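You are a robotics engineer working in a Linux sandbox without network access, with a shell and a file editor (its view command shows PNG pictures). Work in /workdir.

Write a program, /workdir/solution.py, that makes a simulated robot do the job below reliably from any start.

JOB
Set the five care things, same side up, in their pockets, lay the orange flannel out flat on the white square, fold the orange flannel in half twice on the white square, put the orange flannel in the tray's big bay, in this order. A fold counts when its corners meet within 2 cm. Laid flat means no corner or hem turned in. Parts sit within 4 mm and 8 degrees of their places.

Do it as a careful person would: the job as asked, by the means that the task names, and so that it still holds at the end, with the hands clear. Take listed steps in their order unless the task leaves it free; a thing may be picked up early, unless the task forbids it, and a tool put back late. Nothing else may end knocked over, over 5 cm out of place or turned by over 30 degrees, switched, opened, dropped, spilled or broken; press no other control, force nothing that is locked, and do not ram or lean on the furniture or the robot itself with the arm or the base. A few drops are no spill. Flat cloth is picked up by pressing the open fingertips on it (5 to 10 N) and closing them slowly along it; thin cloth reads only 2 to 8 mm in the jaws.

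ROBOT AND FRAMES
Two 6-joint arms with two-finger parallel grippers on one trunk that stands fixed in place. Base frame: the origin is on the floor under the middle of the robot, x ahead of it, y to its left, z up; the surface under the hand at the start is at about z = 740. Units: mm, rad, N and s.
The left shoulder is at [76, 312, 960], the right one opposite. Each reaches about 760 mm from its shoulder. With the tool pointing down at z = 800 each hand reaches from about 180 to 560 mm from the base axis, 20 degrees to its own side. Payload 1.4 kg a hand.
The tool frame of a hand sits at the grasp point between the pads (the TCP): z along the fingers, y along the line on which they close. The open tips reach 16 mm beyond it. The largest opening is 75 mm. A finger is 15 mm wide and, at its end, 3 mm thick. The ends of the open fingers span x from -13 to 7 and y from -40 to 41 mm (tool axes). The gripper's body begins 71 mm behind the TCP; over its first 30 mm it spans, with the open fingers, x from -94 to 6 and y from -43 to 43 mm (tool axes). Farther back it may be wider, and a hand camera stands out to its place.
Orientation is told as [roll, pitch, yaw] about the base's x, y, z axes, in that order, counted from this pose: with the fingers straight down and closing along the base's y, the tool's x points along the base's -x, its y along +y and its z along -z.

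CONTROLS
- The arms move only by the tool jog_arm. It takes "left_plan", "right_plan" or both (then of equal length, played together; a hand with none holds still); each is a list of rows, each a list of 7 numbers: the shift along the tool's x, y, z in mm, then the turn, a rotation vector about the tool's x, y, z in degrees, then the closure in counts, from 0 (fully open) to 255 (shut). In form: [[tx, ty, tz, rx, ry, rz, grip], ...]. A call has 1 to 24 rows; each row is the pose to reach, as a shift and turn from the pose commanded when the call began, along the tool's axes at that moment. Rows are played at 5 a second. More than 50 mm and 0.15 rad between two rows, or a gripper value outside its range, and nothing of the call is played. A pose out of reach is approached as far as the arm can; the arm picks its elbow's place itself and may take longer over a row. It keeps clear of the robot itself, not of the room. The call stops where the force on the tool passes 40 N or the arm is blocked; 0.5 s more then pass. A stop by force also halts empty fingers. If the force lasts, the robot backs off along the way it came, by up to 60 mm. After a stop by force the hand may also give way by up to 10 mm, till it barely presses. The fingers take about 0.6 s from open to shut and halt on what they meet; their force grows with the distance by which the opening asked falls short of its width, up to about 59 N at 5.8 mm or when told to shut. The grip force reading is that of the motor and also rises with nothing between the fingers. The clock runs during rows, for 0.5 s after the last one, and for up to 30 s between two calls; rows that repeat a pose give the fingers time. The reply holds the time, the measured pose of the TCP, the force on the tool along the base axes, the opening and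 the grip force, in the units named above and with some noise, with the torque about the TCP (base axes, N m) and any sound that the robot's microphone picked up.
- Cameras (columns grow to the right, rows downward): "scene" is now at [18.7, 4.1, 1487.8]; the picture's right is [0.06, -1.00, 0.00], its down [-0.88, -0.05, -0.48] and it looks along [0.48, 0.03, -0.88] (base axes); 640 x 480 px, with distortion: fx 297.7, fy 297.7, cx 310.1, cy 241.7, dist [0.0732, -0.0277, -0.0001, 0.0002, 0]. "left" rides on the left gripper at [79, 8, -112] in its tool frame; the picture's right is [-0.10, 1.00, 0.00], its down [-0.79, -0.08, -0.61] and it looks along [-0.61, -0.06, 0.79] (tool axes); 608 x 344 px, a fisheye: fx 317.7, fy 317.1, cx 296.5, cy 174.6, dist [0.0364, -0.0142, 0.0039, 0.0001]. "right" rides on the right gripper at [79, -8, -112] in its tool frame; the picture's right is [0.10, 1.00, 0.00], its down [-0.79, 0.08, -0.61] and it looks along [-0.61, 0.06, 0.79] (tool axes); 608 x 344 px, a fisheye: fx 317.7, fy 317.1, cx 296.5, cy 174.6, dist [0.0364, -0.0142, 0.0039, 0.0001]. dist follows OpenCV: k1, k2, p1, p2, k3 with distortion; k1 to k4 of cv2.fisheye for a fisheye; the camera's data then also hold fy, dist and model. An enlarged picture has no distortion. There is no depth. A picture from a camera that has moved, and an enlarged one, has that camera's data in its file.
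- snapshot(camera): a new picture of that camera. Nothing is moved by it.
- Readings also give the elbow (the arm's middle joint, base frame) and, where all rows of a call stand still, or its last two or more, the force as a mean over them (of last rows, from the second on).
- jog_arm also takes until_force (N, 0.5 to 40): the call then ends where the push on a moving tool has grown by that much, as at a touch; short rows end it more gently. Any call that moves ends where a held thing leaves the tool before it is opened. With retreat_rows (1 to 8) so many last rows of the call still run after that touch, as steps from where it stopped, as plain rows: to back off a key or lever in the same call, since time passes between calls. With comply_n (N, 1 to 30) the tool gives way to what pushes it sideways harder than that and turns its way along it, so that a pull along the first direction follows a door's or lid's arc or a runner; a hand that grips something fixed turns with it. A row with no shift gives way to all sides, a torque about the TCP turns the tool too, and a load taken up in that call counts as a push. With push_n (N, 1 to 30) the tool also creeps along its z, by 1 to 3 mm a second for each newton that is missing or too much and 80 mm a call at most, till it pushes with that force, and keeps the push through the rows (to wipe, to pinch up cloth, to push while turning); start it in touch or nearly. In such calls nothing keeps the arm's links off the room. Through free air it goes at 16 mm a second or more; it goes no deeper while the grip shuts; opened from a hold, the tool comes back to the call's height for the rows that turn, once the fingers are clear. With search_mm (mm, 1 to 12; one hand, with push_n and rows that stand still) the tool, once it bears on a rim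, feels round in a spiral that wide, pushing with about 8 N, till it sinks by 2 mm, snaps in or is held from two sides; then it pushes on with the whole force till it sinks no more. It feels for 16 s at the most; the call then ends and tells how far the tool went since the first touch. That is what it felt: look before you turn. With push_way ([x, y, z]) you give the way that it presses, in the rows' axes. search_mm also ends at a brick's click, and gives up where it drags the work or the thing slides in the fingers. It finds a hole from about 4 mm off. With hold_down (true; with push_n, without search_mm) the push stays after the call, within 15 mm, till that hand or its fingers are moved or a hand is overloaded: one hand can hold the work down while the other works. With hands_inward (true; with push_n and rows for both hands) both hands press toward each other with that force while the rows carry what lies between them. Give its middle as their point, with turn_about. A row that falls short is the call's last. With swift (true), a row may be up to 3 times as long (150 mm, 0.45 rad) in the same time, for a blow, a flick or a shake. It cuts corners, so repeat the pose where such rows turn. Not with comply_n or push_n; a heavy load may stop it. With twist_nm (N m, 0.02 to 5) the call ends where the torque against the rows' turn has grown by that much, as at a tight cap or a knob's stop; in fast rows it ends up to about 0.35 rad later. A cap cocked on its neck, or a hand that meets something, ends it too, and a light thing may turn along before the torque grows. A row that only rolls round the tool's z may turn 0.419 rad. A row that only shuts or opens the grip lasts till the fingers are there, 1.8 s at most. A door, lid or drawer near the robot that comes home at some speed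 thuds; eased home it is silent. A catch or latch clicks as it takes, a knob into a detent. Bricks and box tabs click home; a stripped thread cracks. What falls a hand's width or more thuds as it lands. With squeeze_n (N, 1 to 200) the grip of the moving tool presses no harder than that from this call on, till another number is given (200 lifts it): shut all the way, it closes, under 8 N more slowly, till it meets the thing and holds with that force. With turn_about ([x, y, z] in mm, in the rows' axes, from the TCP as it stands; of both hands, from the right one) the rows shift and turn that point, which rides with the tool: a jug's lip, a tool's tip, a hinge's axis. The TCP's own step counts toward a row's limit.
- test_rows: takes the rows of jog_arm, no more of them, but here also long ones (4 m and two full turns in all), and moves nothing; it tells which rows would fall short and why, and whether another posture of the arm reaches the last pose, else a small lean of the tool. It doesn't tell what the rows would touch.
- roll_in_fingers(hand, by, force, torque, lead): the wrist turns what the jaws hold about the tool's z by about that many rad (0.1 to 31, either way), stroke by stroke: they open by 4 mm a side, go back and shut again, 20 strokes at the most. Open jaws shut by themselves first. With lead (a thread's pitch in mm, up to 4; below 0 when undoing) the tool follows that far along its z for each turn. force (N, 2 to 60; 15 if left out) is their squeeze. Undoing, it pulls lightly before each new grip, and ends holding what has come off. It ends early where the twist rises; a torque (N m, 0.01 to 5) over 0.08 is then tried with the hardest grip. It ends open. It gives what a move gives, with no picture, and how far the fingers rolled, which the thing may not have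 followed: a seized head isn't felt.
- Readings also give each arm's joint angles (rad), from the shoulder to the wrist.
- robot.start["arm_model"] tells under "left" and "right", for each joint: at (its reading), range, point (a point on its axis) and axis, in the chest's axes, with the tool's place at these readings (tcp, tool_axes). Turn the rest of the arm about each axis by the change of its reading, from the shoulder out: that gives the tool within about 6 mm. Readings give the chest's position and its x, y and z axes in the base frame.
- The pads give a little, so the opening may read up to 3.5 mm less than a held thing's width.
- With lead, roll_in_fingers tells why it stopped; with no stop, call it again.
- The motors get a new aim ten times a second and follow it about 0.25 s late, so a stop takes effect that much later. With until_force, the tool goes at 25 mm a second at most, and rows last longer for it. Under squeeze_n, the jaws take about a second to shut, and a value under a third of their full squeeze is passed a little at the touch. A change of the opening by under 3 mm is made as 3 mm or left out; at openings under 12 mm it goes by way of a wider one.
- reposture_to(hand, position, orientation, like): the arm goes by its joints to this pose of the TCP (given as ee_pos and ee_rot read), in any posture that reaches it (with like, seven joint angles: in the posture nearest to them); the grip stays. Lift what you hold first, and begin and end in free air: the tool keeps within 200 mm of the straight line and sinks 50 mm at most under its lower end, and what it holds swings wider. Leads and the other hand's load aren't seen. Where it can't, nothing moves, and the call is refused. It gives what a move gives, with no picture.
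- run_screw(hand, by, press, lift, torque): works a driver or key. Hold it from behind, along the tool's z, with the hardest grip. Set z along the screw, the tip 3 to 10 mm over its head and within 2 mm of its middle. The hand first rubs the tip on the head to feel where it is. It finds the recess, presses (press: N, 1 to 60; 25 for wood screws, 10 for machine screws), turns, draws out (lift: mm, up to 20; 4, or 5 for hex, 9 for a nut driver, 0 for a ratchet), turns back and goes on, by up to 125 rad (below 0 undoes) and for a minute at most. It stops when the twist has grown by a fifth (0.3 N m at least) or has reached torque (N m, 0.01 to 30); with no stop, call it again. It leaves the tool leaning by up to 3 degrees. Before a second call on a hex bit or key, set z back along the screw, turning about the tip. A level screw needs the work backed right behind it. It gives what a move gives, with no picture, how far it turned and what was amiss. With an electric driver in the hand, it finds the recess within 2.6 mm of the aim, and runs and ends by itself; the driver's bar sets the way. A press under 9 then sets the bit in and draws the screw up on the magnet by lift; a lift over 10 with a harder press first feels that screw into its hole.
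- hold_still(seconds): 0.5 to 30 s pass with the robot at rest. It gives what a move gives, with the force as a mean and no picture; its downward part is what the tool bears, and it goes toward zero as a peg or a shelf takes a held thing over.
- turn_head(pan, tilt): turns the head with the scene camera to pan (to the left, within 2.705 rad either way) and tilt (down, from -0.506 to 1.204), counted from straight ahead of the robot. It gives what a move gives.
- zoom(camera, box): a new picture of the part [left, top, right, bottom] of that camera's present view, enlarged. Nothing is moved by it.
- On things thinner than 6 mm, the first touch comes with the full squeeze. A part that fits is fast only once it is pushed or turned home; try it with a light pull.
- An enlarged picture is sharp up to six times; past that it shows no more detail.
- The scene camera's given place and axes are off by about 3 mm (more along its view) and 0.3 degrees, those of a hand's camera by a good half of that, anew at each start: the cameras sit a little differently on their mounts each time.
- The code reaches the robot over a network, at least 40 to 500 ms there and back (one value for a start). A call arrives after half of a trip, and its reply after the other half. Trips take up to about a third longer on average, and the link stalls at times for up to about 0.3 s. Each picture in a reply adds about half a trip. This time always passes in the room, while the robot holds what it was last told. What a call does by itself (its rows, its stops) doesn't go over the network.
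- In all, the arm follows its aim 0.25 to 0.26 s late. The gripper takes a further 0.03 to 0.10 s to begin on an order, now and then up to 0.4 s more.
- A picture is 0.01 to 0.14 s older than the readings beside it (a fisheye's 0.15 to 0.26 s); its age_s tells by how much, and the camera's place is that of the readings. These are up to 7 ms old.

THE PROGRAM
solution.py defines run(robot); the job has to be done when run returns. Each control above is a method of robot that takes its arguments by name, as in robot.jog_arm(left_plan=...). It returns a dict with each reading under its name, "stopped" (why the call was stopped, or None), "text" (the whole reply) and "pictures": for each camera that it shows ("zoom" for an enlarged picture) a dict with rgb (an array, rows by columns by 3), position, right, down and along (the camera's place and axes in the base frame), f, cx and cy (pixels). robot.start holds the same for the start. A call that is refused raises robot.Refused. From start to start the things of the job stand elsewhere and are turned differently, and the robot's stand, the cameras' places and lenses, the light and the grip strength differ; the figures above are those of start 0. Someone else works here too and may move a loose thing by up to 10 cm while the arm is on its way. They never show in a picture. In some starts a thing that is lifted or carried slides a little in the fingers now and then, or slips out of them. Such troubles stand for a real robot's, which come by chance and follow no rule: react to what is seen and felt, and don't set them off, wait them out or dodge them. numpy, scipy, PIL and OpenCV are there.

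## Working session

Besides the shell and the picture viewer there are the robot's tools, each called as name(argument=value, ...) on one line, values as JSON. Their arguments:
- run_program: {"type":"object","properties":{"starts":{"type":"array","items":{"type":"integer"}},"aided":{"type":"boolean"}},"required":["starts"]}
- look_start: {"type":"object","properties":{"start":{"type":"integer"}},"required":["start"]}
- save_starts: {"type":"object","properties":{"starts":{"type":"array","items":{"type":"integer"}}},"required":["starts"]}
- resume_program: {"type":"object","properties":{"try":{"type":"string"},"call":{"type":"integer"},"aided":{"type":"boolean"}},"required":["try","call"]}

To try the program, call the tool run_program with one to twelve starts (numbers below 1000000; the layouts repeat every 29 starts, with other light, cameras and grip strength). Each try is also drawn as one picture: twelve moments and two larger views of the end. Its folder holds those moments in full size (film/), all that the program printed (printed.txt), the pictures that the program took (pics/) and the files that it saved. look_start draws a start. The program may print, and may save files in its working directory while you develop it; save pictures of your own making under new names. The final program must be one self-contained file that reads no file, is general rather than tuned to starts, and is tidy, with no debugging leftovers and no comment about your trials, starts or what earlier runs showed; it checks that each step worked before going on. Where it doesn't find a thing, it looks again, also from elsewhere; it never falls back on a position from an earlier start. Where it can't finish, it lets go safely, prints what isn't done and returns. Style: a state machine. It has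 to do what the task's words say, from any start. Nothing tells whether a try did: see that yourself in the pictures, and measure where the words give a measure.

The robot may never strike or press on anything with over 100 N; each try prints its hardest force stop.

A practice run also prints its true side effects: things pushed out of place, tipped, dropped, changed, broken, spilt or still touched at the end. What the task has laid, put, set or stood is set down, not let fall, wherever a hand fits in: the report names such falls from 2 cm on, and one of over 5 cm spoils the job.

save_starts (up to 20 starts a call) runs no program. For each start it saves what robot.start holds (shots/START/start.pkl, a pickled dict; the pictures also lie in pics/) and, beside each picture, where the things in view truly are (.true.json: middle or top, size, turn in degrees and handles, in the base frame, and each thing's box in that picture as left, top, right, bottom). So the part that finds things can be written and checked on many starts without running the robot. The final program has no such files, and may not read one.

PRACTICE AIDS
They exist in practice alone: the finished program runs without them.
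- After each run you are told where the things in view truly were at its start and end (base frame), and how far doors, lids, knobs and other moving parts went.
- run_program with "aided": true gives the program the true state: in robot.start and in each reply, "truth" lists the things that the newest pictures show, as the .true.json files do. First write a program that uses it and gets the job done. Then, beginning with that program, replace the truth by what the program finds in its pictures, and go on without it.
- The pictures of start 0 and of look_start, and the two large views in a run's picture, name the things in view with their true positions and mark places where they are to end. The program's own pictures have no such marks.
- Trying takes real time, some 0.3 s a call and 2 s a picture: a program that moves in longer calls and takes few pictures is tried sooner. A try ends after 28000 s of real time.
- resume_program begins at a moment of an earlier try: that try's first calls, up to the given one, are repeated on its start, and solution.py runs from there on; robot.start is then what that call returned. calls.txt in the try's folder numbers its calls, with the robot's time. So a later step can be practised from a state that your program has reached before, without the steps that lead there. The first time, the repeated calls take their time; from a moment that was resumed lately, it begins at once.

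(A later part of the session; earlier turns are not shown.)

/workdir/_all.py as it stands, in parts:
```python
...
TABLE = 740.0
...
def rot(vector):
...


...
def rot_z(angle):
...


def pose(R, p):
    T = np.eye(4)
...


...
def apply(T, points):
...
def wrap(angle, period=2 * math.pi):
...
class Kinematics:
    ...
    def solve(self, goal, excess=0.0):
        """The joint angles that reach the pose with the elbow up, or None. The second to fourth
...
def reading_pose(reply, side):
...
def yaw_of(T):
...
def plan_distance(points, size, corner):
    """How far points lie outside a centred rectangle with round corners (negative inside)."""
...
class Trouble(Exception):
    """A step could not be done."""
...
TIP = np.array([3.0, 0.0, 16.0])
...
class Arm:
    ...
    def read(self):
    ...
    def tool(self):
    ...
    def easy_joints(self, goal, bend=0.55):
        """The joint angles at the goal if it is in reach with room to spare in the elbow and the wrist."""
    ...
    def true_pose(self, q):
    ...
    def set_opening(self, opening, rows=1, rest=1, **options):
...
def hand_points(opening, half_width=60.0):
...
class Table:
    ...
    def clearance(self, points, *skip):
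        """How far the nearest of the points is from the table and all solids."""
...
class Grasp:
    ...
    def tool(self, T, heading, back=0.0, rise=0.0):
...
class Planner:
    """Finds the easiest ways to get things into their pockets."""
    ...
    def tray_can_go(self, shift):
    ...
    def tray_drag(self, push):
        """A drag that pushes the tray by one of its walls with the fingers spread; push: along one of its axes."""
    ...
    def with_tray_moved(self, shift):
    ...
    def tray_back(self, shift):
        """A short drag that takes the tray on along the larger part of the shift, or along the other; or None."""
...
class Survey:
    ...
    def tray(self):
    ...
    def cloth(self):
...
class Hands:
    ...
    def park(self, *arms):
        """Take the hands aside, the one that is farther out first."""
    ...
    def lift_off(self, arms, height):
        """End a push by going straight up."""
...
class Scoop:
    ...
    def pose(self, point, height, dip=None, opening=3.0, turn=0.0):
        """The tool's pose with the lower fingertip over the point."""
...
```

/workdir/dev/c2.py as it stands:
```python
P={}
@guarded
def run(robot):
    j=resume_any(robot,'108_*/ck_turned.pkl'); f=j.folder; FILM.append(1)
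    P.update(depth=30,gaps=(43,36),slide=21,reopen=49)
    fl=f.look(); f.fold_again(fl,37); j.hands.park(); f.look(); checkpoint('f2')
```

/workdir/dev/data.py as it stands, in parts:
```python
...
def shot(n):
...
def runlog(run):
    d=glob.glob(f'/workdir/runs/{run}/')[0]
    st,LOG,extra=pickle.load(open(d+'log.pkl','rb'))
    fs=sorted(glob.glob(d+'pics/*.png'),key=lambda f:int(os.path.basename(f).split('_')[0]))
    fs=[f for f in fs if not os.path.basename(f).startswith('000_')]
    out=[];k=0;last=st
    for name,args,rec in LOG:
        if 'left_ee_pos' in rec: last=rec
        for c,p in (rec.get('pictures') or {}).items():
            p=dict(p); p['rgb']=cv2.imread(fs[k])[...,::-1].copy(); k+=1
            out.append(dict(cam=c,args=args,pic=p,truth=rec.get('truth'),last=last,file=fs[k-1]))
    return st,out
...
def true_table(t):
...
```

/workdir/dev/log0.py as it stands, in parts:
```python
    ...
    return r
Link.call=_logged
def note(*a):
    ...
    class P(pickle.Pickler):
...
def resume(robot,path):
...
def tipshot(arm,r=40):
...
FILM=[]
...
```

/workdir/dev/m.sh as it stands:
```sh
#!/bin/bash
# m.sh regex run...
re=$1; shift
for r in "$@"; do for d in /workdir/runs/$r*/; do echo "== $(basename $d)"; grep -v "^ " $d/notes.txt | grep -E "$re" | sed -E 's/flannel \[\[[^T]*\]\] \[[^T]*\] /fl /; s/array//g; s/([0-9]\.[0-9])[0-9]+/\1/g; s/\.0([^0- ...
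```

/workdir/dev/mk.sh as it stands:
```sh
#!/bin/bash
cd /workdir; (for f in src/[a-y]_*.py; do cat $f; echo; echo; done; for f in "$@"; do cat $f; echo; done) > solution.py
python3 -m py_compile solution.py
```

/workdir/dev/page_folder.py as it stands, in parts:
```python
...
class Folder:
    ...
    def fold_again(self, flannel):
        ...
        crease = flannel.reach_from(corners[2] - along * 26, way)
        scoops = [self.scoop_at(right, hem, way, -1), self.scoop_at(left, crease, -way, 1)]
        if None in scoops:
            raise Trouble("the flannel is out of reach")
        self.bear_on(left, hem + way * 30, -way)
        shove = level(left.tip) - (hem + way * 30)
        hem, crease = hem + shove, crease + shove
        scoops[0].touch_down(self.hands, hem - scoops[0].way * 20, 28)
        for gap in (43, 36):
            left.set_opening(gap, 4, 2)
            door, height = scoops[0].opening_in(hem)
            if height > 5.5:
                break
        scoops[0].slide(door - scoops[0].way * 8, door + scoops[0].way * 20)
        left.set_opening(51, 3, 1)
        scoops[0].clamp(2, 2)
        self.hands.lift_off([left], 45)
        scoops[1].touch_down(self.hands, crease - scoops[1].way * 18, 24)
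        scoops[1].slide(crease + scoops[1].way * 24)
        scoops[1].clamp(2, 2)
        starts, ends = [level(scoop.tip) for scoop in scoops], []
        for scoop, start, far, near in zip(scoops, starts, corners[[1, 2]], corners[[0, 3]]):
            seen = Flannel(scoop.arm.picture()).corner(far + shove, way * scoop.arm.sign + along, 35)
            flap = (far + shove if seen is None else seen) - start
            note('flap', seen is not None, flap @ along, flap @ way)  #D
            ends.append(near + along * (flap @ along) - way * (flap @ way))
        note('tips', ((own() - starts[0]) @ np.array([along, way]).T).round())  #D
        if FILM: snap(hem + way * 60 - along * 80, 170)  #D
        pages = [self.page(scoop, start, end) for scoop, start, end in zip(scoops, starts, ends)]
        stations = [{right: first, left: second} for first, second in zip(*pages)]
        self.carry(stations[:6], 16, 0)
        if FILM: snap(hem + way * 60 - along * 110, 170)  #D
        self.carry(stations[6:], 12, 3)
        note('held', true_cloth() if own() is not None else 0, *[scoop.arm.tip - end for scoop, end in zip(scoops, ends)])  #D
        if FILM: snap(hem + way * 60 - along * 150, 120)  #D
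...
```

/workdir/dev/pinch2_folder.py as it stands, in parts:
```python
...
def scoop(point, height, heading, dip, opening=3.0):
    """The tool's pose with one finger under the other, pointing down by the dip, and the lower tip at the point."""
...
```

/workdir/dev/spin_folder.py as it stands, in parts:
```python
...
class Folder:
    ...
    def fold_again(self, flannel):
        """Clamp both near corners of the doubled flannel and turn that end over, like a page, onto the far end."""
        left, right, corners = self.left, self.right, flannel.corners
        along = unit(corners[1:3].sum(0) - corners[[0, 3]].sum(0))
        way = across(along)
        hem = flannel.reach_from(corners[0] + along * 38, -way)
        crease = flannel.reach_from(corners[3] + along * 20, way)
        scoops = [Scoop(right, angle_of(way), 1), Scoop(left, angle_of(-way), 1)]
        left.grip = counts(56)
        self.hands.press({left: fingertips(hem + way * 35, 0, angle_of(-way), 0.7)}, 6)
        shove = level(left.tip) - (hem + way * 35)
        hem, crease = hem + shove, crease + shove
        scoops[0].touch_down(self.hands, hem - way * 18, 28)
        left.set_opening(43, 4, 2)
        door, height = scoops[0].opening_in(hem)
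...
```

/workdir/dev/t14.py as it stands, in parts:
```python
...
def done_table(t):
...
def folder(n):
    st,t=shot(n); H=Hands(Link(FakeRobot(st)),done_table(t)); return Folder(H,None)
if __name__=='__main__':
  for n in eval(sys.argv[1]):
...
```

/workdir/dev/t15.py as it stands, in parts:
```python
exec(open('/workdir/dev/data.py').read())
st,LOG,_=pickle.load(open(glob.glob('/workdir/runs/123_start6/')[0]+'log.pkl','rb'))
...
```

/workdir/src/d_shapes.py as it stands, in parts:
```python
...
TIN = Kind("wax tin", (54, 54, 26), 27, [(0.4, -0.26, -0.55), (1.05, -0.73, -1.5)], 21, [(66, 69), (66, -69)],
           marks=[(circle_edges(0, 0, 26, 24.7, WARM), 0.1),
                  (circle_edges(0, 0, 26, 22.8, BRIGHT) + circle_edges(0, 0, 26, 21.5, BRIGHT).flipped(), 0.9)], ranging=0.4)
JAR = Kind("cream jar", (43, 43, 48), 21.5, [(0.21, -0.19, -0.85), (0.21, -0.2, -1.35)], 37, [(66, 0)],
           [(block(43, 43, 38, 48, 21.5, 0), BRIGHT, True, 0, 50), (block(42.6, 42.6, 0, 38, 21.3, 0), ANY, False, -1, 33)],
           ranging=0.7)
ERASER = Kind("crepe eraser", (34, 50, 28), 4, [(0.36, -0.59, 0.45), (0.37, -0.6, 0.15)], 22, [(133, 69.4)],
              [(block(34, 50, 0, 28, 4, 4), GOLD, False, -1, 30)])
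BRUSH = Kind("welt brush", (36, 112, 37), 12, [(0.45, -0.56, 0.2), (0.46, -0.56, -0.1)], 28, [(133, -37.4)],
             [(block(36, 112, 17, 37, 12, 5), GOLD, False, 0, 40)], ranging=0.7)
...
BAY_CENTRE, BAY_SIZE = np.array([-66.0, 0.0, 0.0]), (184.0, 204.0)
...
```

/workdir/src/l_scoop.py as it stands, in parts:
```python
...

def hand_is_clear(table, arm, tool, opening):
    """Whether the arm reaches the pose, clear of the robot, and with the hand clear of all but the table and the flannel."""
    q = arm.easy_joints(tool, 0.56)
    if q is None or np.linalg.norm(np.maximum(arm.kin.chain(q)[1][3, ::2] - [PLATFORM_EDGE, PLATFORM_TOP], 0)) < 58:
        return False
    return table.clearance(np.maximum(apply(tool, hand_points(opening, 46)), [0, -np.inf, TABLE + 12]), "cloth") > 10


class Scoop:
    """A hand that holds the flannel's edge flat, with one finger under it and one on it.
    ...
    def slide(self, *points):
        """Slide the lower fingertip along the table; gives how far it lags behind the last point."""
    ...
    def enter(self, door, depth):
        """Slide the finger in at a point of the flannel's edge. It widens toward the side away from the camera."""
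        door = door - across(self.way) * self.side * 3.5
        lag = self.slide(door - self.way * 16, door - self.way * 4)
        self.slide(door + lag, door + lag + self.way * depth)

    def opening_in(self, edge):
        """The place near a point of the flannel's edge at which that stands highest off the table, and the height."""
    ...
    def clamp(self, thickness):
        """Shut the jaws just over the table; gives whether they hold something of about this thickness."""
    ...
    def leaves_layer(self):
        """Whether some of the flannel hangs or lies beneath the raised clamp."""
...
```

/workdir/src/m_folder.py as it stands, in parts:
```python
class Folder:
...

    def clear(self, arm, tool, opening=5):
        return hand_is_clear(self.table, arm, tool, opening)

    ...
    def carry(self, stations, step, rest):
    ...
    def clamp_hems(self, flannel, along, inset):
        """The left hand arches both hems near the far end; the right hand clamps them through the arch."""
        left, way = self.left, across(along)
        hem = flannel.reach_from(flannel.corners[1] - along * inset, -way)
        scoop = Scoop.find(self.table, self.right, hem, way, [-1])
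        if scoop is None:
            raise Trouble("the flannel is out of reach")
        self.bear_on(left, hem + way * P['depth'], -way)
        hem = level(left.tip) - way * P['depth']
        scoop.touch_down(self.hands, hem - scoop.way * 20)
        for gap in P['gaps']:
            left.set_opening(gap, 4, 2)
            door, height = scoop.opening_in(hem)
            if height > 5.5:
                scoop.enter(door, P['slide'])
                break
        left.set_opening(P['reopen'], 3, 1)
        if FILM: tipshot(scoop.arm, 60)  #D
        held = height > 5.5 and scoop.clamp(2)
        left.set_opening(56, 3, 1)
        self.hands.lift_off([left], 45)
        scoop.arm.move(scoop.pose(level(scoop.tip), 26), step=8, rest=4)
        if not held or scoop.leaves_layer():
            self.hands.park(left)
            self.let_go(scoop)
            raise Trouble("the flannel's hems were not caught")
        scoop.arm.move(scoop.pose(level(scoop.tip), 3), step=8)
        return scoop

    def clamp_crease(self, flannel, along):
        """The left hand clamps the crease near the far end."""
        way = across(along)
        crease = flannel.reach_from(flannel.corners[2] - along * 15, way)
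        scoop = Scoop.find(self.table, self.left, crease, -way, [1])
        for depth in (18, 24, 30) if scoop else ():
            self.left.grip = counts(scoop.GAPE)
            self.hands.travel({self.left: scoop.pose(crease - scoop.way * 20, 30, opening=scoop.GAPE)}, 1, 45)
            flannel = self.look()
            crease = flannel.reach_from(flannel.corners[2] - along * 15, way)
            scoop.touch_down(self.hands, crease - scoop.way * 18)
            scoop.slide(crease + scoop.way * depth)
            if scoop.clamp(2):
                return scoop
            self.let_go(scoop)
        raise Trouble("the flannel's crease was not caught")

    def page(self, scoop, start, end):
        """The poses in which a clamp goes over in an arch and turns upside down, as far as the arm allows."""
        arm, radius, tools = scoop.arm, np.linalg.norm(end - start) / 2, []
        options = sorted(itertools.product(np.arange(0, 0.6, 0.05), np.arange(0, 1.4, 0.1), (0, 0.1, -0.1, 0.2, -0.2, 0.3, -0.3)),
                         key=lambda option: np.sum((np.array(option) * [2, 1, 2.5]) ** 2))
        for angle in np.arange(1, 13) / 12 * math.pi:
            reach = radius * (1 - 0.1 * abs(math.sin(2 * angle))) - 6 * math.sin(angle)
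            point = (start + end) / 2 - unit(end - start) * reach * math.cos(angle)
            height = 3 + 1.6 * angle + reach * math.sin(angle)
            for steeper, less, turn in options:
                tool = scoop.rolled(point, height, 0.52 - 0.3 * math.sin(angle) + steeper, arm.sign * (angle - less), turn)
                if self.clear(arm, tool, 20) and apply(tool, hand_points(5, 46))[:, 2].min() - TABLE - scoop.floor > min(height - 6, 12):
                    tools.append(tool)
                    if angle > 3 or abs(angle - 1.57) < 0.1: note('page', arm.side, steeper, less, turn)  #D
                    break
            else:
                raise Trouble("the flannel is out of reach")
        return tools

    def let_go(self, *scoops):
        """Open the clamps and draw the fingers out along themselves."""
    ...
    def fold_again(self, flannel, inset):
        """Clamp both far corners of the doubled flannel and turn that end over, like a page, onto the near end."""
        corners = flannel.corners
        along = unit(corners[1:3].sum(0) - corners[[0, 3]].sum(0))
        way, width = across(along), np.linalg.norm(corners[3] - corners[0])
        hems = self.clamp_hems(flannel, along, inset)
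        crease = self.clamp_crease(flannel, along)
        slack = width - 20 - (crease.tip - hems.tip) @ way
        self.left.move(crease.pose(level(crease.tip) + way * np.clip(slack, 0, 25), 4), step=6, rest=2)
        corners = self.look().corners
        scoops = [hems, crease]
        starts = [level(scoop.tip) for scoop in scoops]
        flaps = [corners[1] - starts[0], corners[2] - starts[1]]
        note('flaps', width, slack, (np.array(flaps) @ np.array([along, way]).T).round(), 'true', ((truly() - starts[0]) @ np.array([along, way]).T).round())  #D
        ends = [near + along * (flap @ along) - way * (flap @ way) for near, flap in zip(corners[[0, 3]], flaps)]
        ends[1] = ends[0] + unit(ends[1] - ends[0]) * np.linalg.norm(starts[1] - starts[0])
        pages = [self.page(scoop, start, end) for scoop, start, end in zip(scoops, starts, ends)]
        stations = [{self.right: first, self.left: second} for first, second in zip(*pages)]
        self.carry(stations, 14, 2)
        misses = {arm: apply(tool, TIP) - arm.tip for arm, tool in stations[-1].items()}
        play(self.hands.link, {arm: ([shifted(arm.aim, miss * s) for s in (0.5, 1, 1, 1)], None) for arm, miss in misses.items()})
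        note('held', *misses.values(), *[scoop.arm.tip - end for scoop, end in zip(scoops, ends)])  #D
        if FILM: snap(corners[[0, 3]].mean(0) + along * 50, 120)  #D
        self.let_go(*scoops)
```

```bash
cd /workdir; cat > dev/t16.py <<'E'
exec(open('/workdir/dev/data.py').read())
exec(open('/workdir/src/z_main.py').read())
exec(open('/workdir/dev/log0.py').read().replace('Link.call=_logged',''))
j=resume(None,glob.glob('/workdir/runs/125*/ck_f2.pkl')[0]); R=j.hands.right; tb=j.table
st,LOG,_=pickle.load(open(glob.glob('/workdir/runs/125*/')[0]+'log.pkl','rb'))
print([(t.kind.name,t.T[:3,3].round(),t.kind.size) for t in tb.things if 'brush' in t.kind.name])
last=None
for i,(n,k,r) in enumerate(LOG,1):
    if 50<=i<=55 and 'right_plan' in k:
        A=reading_pose(last,'right')
        for row in k['right_plan'][::3]:
            T=A@pose(rot(np.radians(row[3:6])),row[:3]); q=R.kin.solve(T,0.3); T=R.true_pose(q); P=apply(T,hand_points(5,46))
            b=[t for t in tb.things if 'brush' in t.kind.name][0]
            d=np.maximum(plan_distance((P-b.T[:3,3])@rot_z(yaw_of(b.T)),b.kind.size,b.kind.corner),P[:,2]-b.T[2,3]-b.kind.size[2])
            print(i,apply(T,TIP).round(),'dip',round(math.asin(-T[2,2]),2),round(d.min()),hand_points(5,46)[d.argmin()],P[d.argmin()].round())
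    if 'left_ee_pos' in r: last=r
E
python3 dev/t16.py; ls runs/125*/film | head -20
```

```text
[('welt brush', array([398., -29., 749.]), array([ 36., 112.,  37.]))]
50 [469. 167. 753.] dip 0.51 21 [ 102.  -28. -135.] [381.  13. 797.]
50 [463. 167. 764.] dip 0.44 13 [ 102.  -28. -135.] [383.   4. 785.]
50 [457. 166. 774.] dip 0.43 9 [ 102.  -28. -135.] [381.   0. 787.]
50 [451. 164. 783.] dip 0.45 9 [ 102.  -28. -135.] [377.  -3. 795.]
50 [444. 162. 790.] dip 0.44 8 [ 102.  -28. -135.] [377.  -8. 795.]
50 [437. 160. 797.] dip 0.44 7 [ 102.  -28. -135.] [379. -13. 793.]
50 [429. 158. 803.] dip 0.48 7 [ 102.  -28. -135.] [390. -20. 793.]
50 [421. 156. 809.] dip 0.5 7 [ 102.  -28. -135.] [406. -26. 793.]
51 [409. 155. 808.] dip 0.52 8 [ 102.  -28. -135.] [420. -27. 794.]
51 [399. 153. 812.] dip 0.49 6 [ 102.  -28. -135.] [426. -27. 792.]
51 [390. 150. 813.] dip 0.48 8 [ 102.   28. -135.] [379. -31. 794.]
51 [379. 148. 811.] dip 0.51 9 [ 102.   28. -135.] [396. -33. 795.]
51 [370. 146. 807.] dip 0.53 8 [ 102.   28. -135.] [407. -33. 795.]
51 [361. 144. 802.] dip 0.55 9 [ 102.   28. -135.] [413. -31. 795.]
51 [353. 142. 797.] dip 0.55 8 [ 102.   28. -135.] [410. -31. 794.]
51 [346. 140. 791.] dip 0.55 8 [ 102.   28. -135.] [410. -31. 794.]
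52 [340. 139. 783.] dip 0.56 9 [ 102.   28. -135.] [418. -25. 796.]
52 [333. 138. 776.] dip 0.55 9 [ 102.   28. -135.] [423. -20. 796.]
52 [326. 136. 767.] dip 0.53 9 [ 102.   28. -135.] [425. -15. 796.]
52 [322. 135. 757.] dip 0.58 9 [ 102.   28. -135.] [422. -12. 795.]
52 [318. 134. 749.] dip 0.61 8 [ 102.   28. -135.] [420. -10. 795.]
53 [323. 136. 754.] dip 0.58 12 [ 102.   28. -135.] [424. -10. 799.]
53 [323. 133. 753.] dip 0.58 11 [ 102.   28. -135.] [425. -13. 797.]
55 [323. 135. 759.] dip 0.58 17 [ 102.   28. -135.] [426. -10. 804.]
55 [323. 134. 767.] dip 0.58 25 [  13.   46. -100.] [333.  12. 791.]
55 [324. 122. 771.] dip 0.58 15 [  13.   46. -100.] [334.  -0. 795.]
55 [326.  98. 796.] dip 0.58 17 [ 13.  46. -68.] [333.   2. 803.]
00_509s.png
01_509s.png
02_509s.png
03_537s.png
04_567s.png
05_568s.png
06_568s.png
07_582s.png
08_616s.png
09_617s.png
10_617s.png
11_617s.png
```

```bash
cd /workdir; python3 - <<'E'
import re
def sub(f,a,b):
    s=open(f).read(); assert a in s,(f,a); open(f,'w').write(s.replace(a,b,1))
f='src/l_scoop.py'
sub(f,'def hand_is_clear(table, arm, tool, opening):','def hand_is_clear(table, arm, tool, opening, margin=9):')
sub(f,'TABLE + 12]), "cloth") > 10','TABLE + margin + 1]), "cloth") > margin')
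sub(f,'''        self.slide(door + lag, door + lag + self.way * depth)
''','''        self.slide(door + lag, door + lag + self.way * depth)
        return door + lag + self.way * depth
''')
f='src/m_folder.py'
sub(f,'''    def clear(self, arm, tool, opening=5):
        return hand_is_clear(self.table, arm, tool, opening)''','''    def clear(self, arm, tool, opening=5, margin=9):
        return hand_is_clear(self.table, arm, tool, opening, margin)''')
sub(f,'if self.clear(arm, tool, 20) and','if self.clear(arm, tool, 20, 19) and')
s=open(f).read(); i=s.index("        for gap in P['gaps']"); k=s.index('    def clamp_crease')
s=s[:i]+'''        for gap in (43, 36):
            left.set_opening(gap, 4, 2)
            door, height = scoop.opening_in(hem)
            if height > 5.5:
                inside = scoop.enter(door, P['slide'])
                break
        left.set_opening(56, 3, 1)
        self.hands.lift_off([left], 45)
        if height > 5.5:
            if FILM: tipshot(scoop.arm, 60)  #D
            scoop.slide(inside + along * ((flannel.corners[1] - inside) @ along - P['flap']) + way * P['more'])
        if height <= 5.5 or not scoop.clamp(2):
            self.hands.park(left)
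            self.let_go(scoop)
            raise Trouble("the flannel's hems were not caught")
        if FILM: tipshot(scoop.arm, 60)  #D
        return scoop

'''+s[k:]
s=s.replace('along * 15','along * 20').replace('slack = width - 20','slack = width - 30')
s=s.replace('''        self.carry(stations, 14, 2)
''','''        self.carry(stations[:3], 14, 3)
        hems.leaves_layer()
        self.carry(stations[3:], 14, 2)
''').replace("near + along * (flap @ along) -","near + along * (flap @ along - 4) -")
open(f,'w').write(s)
E
sed -i "s/P.update.*/P.update(depth=30,slide=16,flap=20,more=7)/" dev/c2.py
dev/mk.sh dev/log0.py src/z_main.py dev/c2.py
```

```text
(no output)
```

resume_program(try="108_start6", call=229, aided=true)

```text
start 6: the program ran to its end; ended at 618 s after 64 calls; force stops 0; side effects: none; picture: runs/126_start6/film.png
truly, at the start (base frame, mm): wooden care tray middle [347.0, -151.0, 751.0], turned 83.0 degrees; small wax tin middle [298.0, 447.0, 753.0], turned -70.0 degrees; crepe eraser middle [304.0, -412.0, 754.0], turned 3.0 degrees; small wax tin middle [663.0, -275.0, 753.0], turned 16.0 degrees; cream jar middle [620.0, 274.0, 764.0], turned -89.0 degrees; welt brush middle [548.0, 495.0, 758.0], turned -154.0 degrees; orange flannel middle [491.0, 185.0, 749.0], its own corners [[398.0, 99.0, 741.0], [533.0, 30.0, 743.0], [588.0, 272.0, 741.0], [446.0, 336.0, 741.0]], 57% lying open; white square top [347.0, 180.0, 740.0], turned -90.0 degrees; tray's big bay top [339.0, -217.0, 745.0], turned 83.0 degrees
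truly, at the end (base frame, mm): wooden care tray middle [347.0, -151.0, 751.0], turned 83.0 degrees; small wax tin middle [286.0, -78.0, 762.0], turned -161.0 degrees; crepe eraser middle [294.0, -11.0, 763.0], turned 83.0 degrees; small wax tin middle [423.0, -93.0, 762.0], turned 43.0 degrees; cream jar middle [355.0, -87.0, 773.0], turned -138.0 degrees; welt brush middle [399.0, -24.0, 767.0], turned -97.0 degrees; orange flannel middle [311.0, 192.0, 747.0], its own corners [[259.0, 135.0, 741.0], [262.0, 127.0, 743.0], [261.0, 124.0, 745.0], [260.0, 126.0, 749.0]], 27% lying open; white square top [347.0, 180.0, 740.0], turned -90.0 degrees; tray's big bay top [339.0, -217.0, 745.0], turned 83.0 degrees
```

```bash
cd /workdir; dev/m.sh '.' 126 | tail -n +9; python3 dev/tr.py 126; python3 dev/show2.py 4 400 126/zoom/3:
```

```text
[14] pressed (([-0.8,0.3,3.8]),([-2.7,-2,2.8]))
[16] opening -7 9.2 [-14,-14,2,2.5,3,4,7,9.5,10.5,6,4.5,3.5,3,2,1.5,0.5,-0.5,-1,-1.5] 18.8
[19] slid 3.8 -0 -1.9 [-1.7,-3.2,3.3]
[22] slid 3.8 -1.1 -3 [-2.9,-7.5,4.2]
[29] slid 3.8 0.8 3.2 [-4.9,-5.1,3.1]
[33] shut right 2.4 54.7
[38] fl 177 TRUE1 gaps [3,-6] [2,-3] at [[258,142,741],[510,159,757]]
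[40] pressed (([-0.6,-1.3,1]),([-3.3,-0.5,3.3]))
[41] slid 0.6 -1.5 -2.1 [1.5,5.1,2.1]
[45] shut left 2.4 44.4
[48] fl 176 TRUE1 gaps [3,-6] [2,-2] at [[258,142,741],[510,159,757]]
[48] flaps 120.7 7.6 [[33,-6],[5,18]] true [[-227,-16],[-225,-23],[27,-16],[25,-14]]
[48] page right 0.2 0 0
[48] page right 0.1 0.1 0
[48] page left 0 0.2 0
[48] page left 0.3 1.1 0
[50] beneath 0 2.4 -3.4
[55] held [-0,-5.3,-0.6] [-1.5,7.2,-2.4] [-0.3,4,14.6] [1.7,-5.2,11.9]
[56] snap TRUE2 max 26 rel [3,-7] [7,-9] [3,-5] at [258,141,741]
[64] fl 126 TRUE2 max 12 rel [3,-8] [2,-11] [1,-9] at [259,135,741]
[64] checkpoint f2 64
1 flannel [[248, 146, 741], [251, 140, 743], [509, 153, 743], [507, 154, 741]]
16 flannel [[258, 142, 741], [261, 136, 743], [506, 151, 742], [504, 152, 741]]
23 flannel [[258, 142, 741], [261, 136, 743], [505, 151, 742], [501, 153, 741]]
27 flannel [[258, 142, 741], [261, 136, 743], [513, 153, 741], [506, 155, 741]]
30 flannel [[258, 142, 741], [261, 136, 743], [514, 160, 765], [513, 166, 750]]
34 flannel [[258, 142, 741], [261, 136, 743], [512, 156, 760], [510, 159, 757]]
47 flannel [[258, 142, 741], [261, 136, 743], [512, 157, 760], [510, 159, 757]]
50 flannel [[258, 142, 741], [260, 136, 743], [466, 161, 824], [466, 164, 821]]
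52 flannel [[258, 142, 741], [261, 136, 743], [466, 161, 824], [466, 164, 821]]
56 flannel [[258, 141, 741], [261, 134, 743], [265, 132, 764], [261, 136, 762]]
63 flannel [[259, 135, 741], [262, 127, 743], [261, 124, 745], [260, 126, 749]]
```

View /workdir/v/o.png

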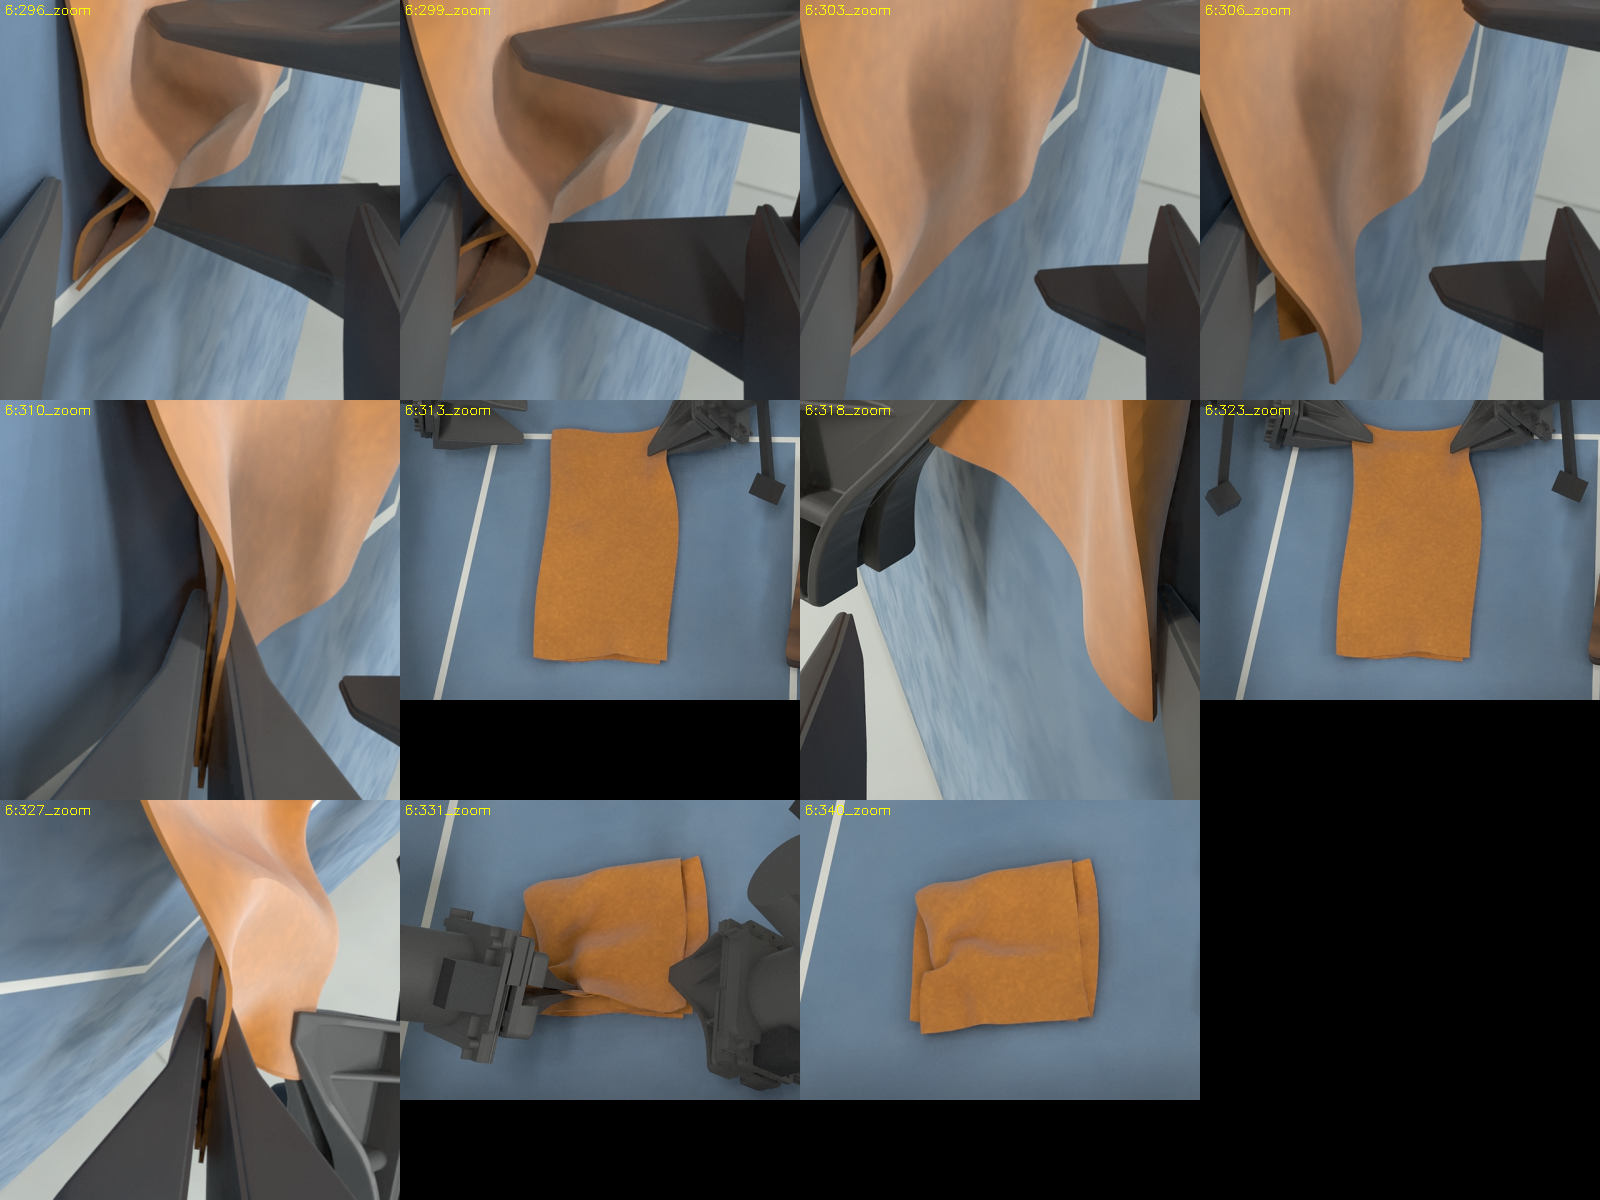

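```bash
cd /workdir; cp src/m_folder.py dev/m_126.py; cp src/l_scoop.py dev/l_126.py; grep -n 'BAY_\|TRAY_SIZE\|POCKET_FLOOR' src/d_shapes.py | head; cat > dev/t17.py <<'E'
exec(open('/workdir/dev/t14.py').read().split("if __name__")[0])
TOW=((116,195),(116,135),(110,112),(88,92),(62,66),(32,38),(12,18),(0,11))
for n in range(29):
    f=folder(n); R=f.right; tb=f.table; c=apply(tb.tray,BAY_CENTRE); out=[]
    for side in (-1,1):
      best=None
      for q in (0,1,-1):
        for turn in (0,.15,-.15,.3,-.3):
            h=wrap(yaw_of(tb.tray),math.pi/2)+q*math.pi/2+turn; S=Scoop(R,h,side,.5); ds=[]
            for run,ht in TOW:
                ok=None
                for d in np.arange(1.0,0.25,-.1):
                    T=S.pose(c+S.way*(run-52),ht,d); qq=R.easy_joints(T,.45)
                    if qq is not None and tb.clearance(np.maximum(apply(T,hand_points(22,46)),[0,-np.inf,TABLE+15]),'cloth')>9: ok=d;break
                ds.append(ok)
            if None not in ds and best is None: best=(q,turn,[round(d,1) for d in ds])
      out.append(best)
    print(n,c[:2].round(),round(np.linalg.norm(c[:2]-R.kin.foot)),round(math.degrees(yaw_of(tb.tray))),str(out).replace('np.float64','').replace('(','').replace(')','').replace('0.','.').replace(', ',' '))
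E
OMP_NUM_THREADS=1 python3 dev/t17.py
```

```text
80:TRAY_SIZE, TRAY_TOP, POCKET_FLOOR, BAY_FLOOR = (332.0, 220.0), 22.0, 9.5, 5.0
83:BAY_CENTRE, BAY_SIZE = np.array([-66.0, 0.0, 0.0]), (184.0, 204.0)
87:             + box_edges(BAY_CENTRE[0], 0, TRAY_TOP, *BAY_SIZE, BRIGHT)).flipped()
100:    outline = box_edges(0, 0, TRAY_TOP, *TRAY_SIZE, WARM, trim=9)
0 [ 609. -220.] 555 153 [1 0 [.6 .7 .7 .8 .9 1.0 1.0 1.0] None]
1 [ 693. -236.] 636 157 [None None]
2 [ 602. -305.] 542 110 [0 0 [1.0 1.0 1.0 1.0 1.0 1.0 1.0 1.0] 0 0 [1.0 1.0 1.0 1.0 1.0 1.0 1.0 1.0]]
3 [ 393. -255.] 336 90 [0 0 [1.0 1.0 1.0 1.0 1.0 1.0 1.0 1.0] 0 0 [1.0 1.0 1.0 1.0 1.0 1.0 1.0 1.0]]
4 [ 288. -142.] 277 3 [1 0 [1.0 1.0 1.0 1.0 1.0 1.0 1.0 1.0] None]
5 [ 512. -277.] 453 77 [0 0 [1.0 1.0 1.0 1.0 1.0 1.0 1.0 1.0] 0 0 [1.0 1.0 1.0 1.0 1.0 1.0 1.0 1.0]]
6 [ 339. -217.] 291 83 [1 0 [1.0 1.0 1.0 1.0 1.0 1.0 1.0 1.0] None]
7 [ 423. -278.] 364 88 [0 0 [1.0 1.0 1.0 1.0 1.0 1.0 1.0 1.0] 0 0 [1.0 1.0 1.0 1.0 1.0 1.0 1.0 1.0]]
8 [ 570. -220.] 516 168 [1 0 [.5 .6 .7 .8 .9 1.0 1.0 1.0] None]
9 [ 467. -168.] 428 -176 [1 0 [1.0 1.0 1.0 1.0 1.0 1.0 1.0 1.0] None]
10 [ 404. -232.] 351 -2 [0 0 [1.0 1.0 1.0 1.0 1.0 1.0 1.0 1.0] 0 0 [1.0 1.0 1.0 1.0 1.0 1.0 1.0 1.0]]
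11 [ 555. -235.] 499 115 [0 0 [1.0 1.0 1.0 1.0 1.0 1.0 1.0 1.0] 0 0 [1.0 1.0 1.0 1.0 1.0 1.0 1.0 1.0]]
12 [ 584. -253.] 526 177 [1 -.3 [.5 .7 .7 .8 .9 1.0 1.0 1.0] None]
13 [ 553. -138.] 519 -156 [None -1 .3 [.5 .7 .7 .8 1.0 1.0 1.0 1.0]]
14 [ 531. -184.] 485 180 [1 0 [.5 .9 1.0 1.0 1.0 1.0 1.0 1.0] None]
15 [ 556. -262.] 498 1 [0 0 [1.0 1.0 1.0 1.0 1.0 1.0 1.0 1.0] 0 0 [1.0 1.0 1.0 1.0 1.0 1.0 1.0 1.0]]
16 [ 538. -305.] 478 179 [1 -.3 [.8 1.0 1.0 1.0 1.0 1.0 1.0 1.0] -1 .3 [.8 1.0 1.0 1.0 1.0 1.0 1.0 1.0]]
17 [ 358. -186.] 319 1 [0 0 [1.0 1.0 1.0 1.0 1.0 1.0 1.0 1.0] 0 0 [1.0 1.0 1.0 1.0 1.0 1.0 1.0 1.0]]
18 [ 678. -140.] 638 -157 [None None]
19 [ 524. -115.] 499 173 [1 0 [.8 1.0 1.0 1.0 1.0 1.0 1.0 1.0] None]
20 [ 585. -139.] 549 -94 [0 0 [1.0 1.0 1.0 1.0 1.0 1.0 1.0 1.0] 0 0 [.9 1.0 1.0 1.0 1.0 1.0 1.0 1.0]]
21 [ 512. -187.] 467 11 [0 0 [1.0 1.0 1.0 1.0 1.0 1.0 1.0 1.0] 0 0 [1.0 1.0 1.0 1.0 1.0 1.0 1.0 1.0]]
22 [ 725. -178.] 676 -146 [None None]
23 [ 481. -197.] 433 179 [1 0 [1.0 1.0 1.0 1.0 1.0 1.0 1.0 1.0] None]
24 [ 485. -135.] 456 -33 [1 0 [1.0 1.0 1.0 1.0 1.0 1.0 1.0 1.0] 0 0 [1.0 1.0 1.0 1.0 1.0 1.0 1.0 1.0]]
25 [ 379. -207.] 332 -8 [0 .15 [1.0 1.0 1.0 1.0 1.0 1.0 1.0 1.0] 0 0 [1.0 1.0 1.0 1.0 1.0 1.0 1.0 1.0]]
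26 [ 424. -153.] 393 -4 [0 .15 [1.0 1.0 1.0 1.0 1.0 1.0 1.0 1.0] 0 0 [1.0 1.0 1.0 1.0 1.0 1.0 1.0 1.0]]
27 [ 529. -152.] 492 -92 [0 0 [1.0 1.0 1.0 1.0 1.0 1.0 1.0 1.0] 0 0 [1.0 1.0 1.0 1.0 1.0 1.0 1.0 1.0]]
28 [ 737. -253.] 678 169 [None None]
```

```bash
cd /workdir; cat > dev/t17.py <<'E'
exec(open('/workdir/dev/t14.py').read().split("if __name__")[0])
TOW=((112,190),(112,135),(108,112),(88,92),(62,66),(32,38),(12,18),(0,11))
def tow(tb,R,sides=(-1,1)):
    c=apply(tb.tray,BAY_CENTRE)
    for turn in (0,.15,-.15,.3,-.3):
      for side in sides:
        for q in (0,1,-1):
            h=wrap(yaw_of(tb.tray),math.pi/2)+q*math.pi/2+turn; S=Scoop(R,h,side,.5); ds=[]
            for run,ht in TOW:
                ok=None
                for d in np.arange(1.0,0.25,-.1):
                    T=S.pose(c+S.way*(run-52),ht,d); qq=R.easy_joints(T,.5)
                    if qq is not None and tb.clearance(np.maximum(apply(T,hand_points(22,46)),[0,-np.inf,TABLE+19]),'cloth')>13: ok=d;break
                ds.append(ok)
                if ok is None: break
            if None not in ds: return (side,q,turn,[round(float(d),1) for d in ds][::2])
for n in range(29):
    f=folder(n); R=f.right; tb=f.table; P=Planner(tb,f.hands.arms)
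    t=tow(tb,R)
    if t: 
        if t[-1][0]<.9 or t[2]: print(n,t)
        continue
    print(n,'tray',tb.tray[:2,3].round(),round(math.degrees(yaw_of(tb.tray))))
    for way in ([-1,0,0],[1,0,0],[0,-1,0],[0,1,0]):
        for length in range(35,211,35):
            sh=tb.tray[:3,:3]@way*length
            if sh[0]>0: break
            Q=P.with_tray_moved(sh); t=tow(Q.table,R)
            if t:
                d=P.tray_drag(np.array(way)*length); Q.table.bay_empty=False; b=Q.tray_back(-sh)
                print('   ',way,length,t,'drag',d and (d.arm.side,d.tool[:3,3].round(),d.tool[2,2].round(2)),'back',b is not None); break
E
OMP_NUM_THREADS=1 python3 dev/t17.py
```

```text
0 tray [ 550. -190.] 153
1 tray [ 632. -210.] 157
2 tray [ 579. -243.] 110
3 tray [ 393. -189.] 90
4 tray [ 354. -139.] 3
5 tray [ 527. -213.] 77
6 tray [ 347. -151.] 83
7 tray [ 425. -212.] 88
8 tray [ 505. -206.] 168
9 tray [ 401. -173.] -176
10 tray [ 470. -234.] -2
11 tray [ 527. -175.] 115
12 tray [ 518. -250.] 177
13 tray [ 493. -165.] -156
14 tray [ 465. -184.] 180
15 tray [ 622. -261.] 1
16 tray [ 472. -304.] 179
17 tray [ 424. -185.] 1
18 tray [ 617. -166.] -157
19 tray [ 458. -107.] 173
20 tray [ 580. -205.] -94
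21 tray [ 577. -174.] 11
22 tray [ 670. -215.] -146
23 tray [ 415. -196.] 179
24 tray [ 540. -171.] -33
25 tray [ 444. -216.] -8
26 tray [ 490. -158.] -4
27 tray [ 527. -218.] -92
28 tray [ 672. -240.] 169
```

```bash
cd /workdir; sed -i 's/run-52/run-46/; s/TABLE+19\]),.cloth.)>13/TABLE+17]),"cloth")>11/; s/hand_points(22,46)/hand_points(12,46)/; s/np.arange(1.0,0.25/np.arange(1.1,0.25/' dev/t17.py; OMP_NUM_THREADS=1 python3 dev/t17.py
```

```text
0 (-1, 1, 0, [0.5, 0.7, 0.9, 1.1])
1 tray [ 632. -210.] 157
    [1, 0, 0] 35 (-1, 1, -0.3, [0.4, 0.5, 0.8, 1.0]) drag ('right', array([ 624., -207.,  769.]), np.float64(-0.89)) back True
8 (-1, 1, 0, [0.5, 0.7, 0.9, 1.1])
12 (-1, 1, -0.3, [0.5, 0.7, 0.9, 1.1])
13 (1, -1, 0.3, [0.5, 0.7, 0.9, 1.1])
14 (-1, 1, 0, [0.5, 1.0, 1.1, 1.1])
16 (1, -1, 0.3, [0.8, 1.1, 1.1, 1.1])
18 tray [ 617. -166.] -157
    [1, 0, 0] 105 (1, -1, 0.3, [0.5, 0.7, 0.9, 1.1]) drag ('right', array([ 611., -169.,  769.]), np.float64(-0.94)) back True
19 (-1, 1, 0, [0.8, 1.0, 1.1, 1.1])
22 tray [ 670. -215.] -146
    [1, 0, 0] 105 (1, -1, 0.15, [0.4, 0.5, 0.7, 0.8]) drag None back True
28 tray [ 672. -240.] 169
    [1, 0, 0] 140 (-1, 1, -0.15, [0.4, 0.6, 0.7, 0.9]) drag None back True
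```

```bash
cd /workdir; cat > dev/t18.py <<'E'
exec(open('/workdir/dev/t17.py').read().split("for n in range(29)")[0])
for n in (1,18,22,28):
    st,t=shot(n); f=folder(n); R=f.right; tb=true_table(t); P=Planner(tb,f.hands.arms)
    print(n,[(x.kind.name[-5:],x.T[:2,3].round().tolist()) for x in tb.things],tb.cloth[0][:2,3].round())
    for length in range(35,211,35):
        sh=tb.tray[:3,0]*length; Q=Planner(f.table,f.hands.arms).with_tray_moved(sh); w=tow(Q.table,R)
        d=P.tray_drag(np.array([length,0,0.])); 
        print('   ',length,w,P.tray_can_go(sh),'drag',d and (d.arm.side,d.tool[:3,3].round(),d.tool[2,2].round(2)))
    for kinds in ([TIN],[JAR],[BRUSH],[ERASER],[TIN,JAR]):
        tb2=done_table(t); tb2.things=[x for x in tb2.things if x.kind in kinds]
        print('   seated',[k.name for k in kinds],Planner(tb2,f.hands.arms).tray_drag(np.array([140,0,0.])) is not None)
E
OMP_NUM_THREADS=1 python3 dev/t18.py; sed -n 70,82p src/d_shapes.py
```

```text
1 [('x tin', [622.0, 489.0]), ('x tin', [361.0, -400.0]), ('m jar', [515.0, 380.0]), ('brush', [243.0, 404.0]), ('raser', [477.0, -447.0])] [512. 161.]
    35 (-1, 1, -0.3, [0.4, 0.5, 0.8, 1.0]) True drag ('right', array([ 624., -207.,  769.]), np.float64(-0.89))
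    70 (-1, 1, -0.15, [0.5, 0.6, 0.8, 1.0]) True drag ('right', array([ 624., -207.,  769.]), np.float64(-0.89))
    105 (-1, 1, 0, [0.6, 0.7, 0.9, 1.1]) True drag ('right', array([ 624., -207.,  769.]), np.float64(-0.89))
    140 (-1, 1, 0, [0.8, 1.0, 1.1, 1.1]) True drag ('right', array([ 624., -207.,  769.]), np.float64(-0.89))
    175 (-1, 1, 0, [1.0, 1.1, 1.1, 1.1]) True drag ('right', array([ 624., -207.,  769.]), np.float64(-0.89))
    210 (-1, 1, 0, [1.1, 1.1, 1.1, 1.1]) True drag ('right', array([ 624., -207.,  769.]), np.float64(-0.89))
   seated ['wax tin'] True
   seated ['cream jar'] True
   seated ['welt brush'] True
   seated ['crepe eraser'] True
   seated ['wax tin', 'cream jar'] True
18 [('x tin', [549.0, 497.0]), ('x tin', [380.0, -422.0]), ('m jar', [531.0, 377.0]), ('brush', [397.0, 518.0]), ('raser', [310.0, -133.0])] [468. 165.]
    35 None True drag ('right', array([ 611., -169.,  769.]), np.float64(-0.94))
    70 None True drag ('right', array([ 611., -169.,  769.]), np.float64(-0.94))
    105 (1, -1, 0.3, [0.5, 0.7, 0.9, 1.1]) True drag ('right', array([ 611., -169.,  769.]), np.float64(-0.94))
    140 (1, -1, 0.15, [0.6, 0.9, 1.1, 1.1]) True drag ('right', array([ 611., -169.,  769.]), np.float64(-0.94))
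    175 (1, -1, 0, [0.8, 1.1, 1.1, 1.1]) False drag None
    210 (1, -1, 0, [1.1, 1.1, 1.1, 1.1]) False drag None
   seated ['wax tin'] True
   seated ['cream jar'] True
   seated ['welt brush'] True
   seated ['crepe eraser'] True
   seated ['wax tin', 'cream jar'] True
22 [('x tin', [404.0, 314.0]), ('x tin', [305.0, -264.0]), ('m jar', [257.0, 312.0]), ('brush', [380.0, 483.0]), ('raser', [493.0, -552.0])] [536. 148.]
    35 None True drag ('right', array([ 661., -221.,  768.]), np.float64(-0.83))
    70 None True drag ('right', array([ 661., -221.,  768.]), np.float64(-0.83))
    105 (1, -1, 0.15, [0.4, 0.5, 0.7, 0.8]) True drag ('right', array([ 661., -221.,  768.]), np.float64(-0.83))
    140 (1, -1, 0, [0.4, 0.6, 0.7, 0.9]) True drag ('right', array([ 661., -221.,  768.]), np.float64(-0.83))
    175 (1, -1, 0, [0.7, 0.9, 1.1, 1.1]) True drag ('right', array([ 661., -221.,  768.]), np.float64(-0.83))
    210 (1, -1, 0, [0.9, 1.1, 1.1, 1.1]) True drag ('right', array([ 661., -221.,  768.]), np.float64(-0.83))
   seated ['wax tin'] True
   seated ['cream jar'] True
   seated ['welt brush'] False
   seated ['crepe eraser'] True
   seated ['wax tin', 'cream jar'] True
28 [('x tin', [417.0, 384.0]), ('x tin', [224.0, -191.0]), ('m jar', [511.0, 484.0]), ('brush', [529.0, 369.0]), ('raser', [382.0, -487.0])] [472. 127.]
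    35 None True drag ('right', array([ 662., -238.,  768.]), np.float64(-0.83))
    70 None True drag ('right', array([ 662., -238.,  768.]), np.float64(-0.83))
    105 None True drag ('right', array([ 662., -238.,  768.]), np.float64(-0.83))
    140 (-1, 1, -0.15, [0.4, 0.6, 0.7, 0.9]) True drag ('right', array([ 662., -238.,  768.]), np.float64(-0.83))
    175 (-1, 1, 0, [0.5, 0.7, 0.9, 1.1]) True drag ('right', array([ 662., -238.,  768.]), np.float64(-0.83))
    210 (-1, 1, 0, [0.9, 1.1, 1.1, 1.1]) True drag ('right', array([ 662., -238.,  768.]), np.float64(-0.83))
   seated ['wax tin'] True
   seated ['cream jar'] True
   seated ['welt brush'] False
   seated ['crepe eraser'] True
   seated ['wax tin', 'cream jar'] True
           ranging=0.7)
ERASER = Kind("crepe eraser", (34, 50, 28), 4, [(0.36, -0.59, 0.45), (0.37, -0.6, 0.15)], 22, [(133, 69.4)],
              [(block(34, 50, 0, 28, 4, 4), GOLD, False, -1, 30)])
BRUSH = Kind("welt brush", (36, 112, 37), 12, [(0.45, -0.56, 0.2), (0.46, -0.56, -0.1)], 28, [(133, -37.4)],
             [(block(36, 112, 17, 37, 12, 5), GOLD, False, 0, 40)], ranging=0.7)
KINDS = (ERASER, TIN, BRUSH, JAR)
Lying(JAR, 0, [(0.3, -0.33, 0.5), (0.3, -0.33, 0.0)], 21.5)
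Lying(ERASER, 1, ERASER.tint, 20)
Lying(ERASER, 0, ERASER.tint, 30)

TRAY_SIZE, TRAY_TOP, POCKET_FLOOR, BAY_FLOOR = (332.0, 220.0), 22.0, 9.5, 5.0
TRAY_TINT = [(0.57, -0.49, -0.4), (0.58, -0.5, -0.7)]
TRAY_BALANCE = np.array([40.0, 0.0, 0.0])
```

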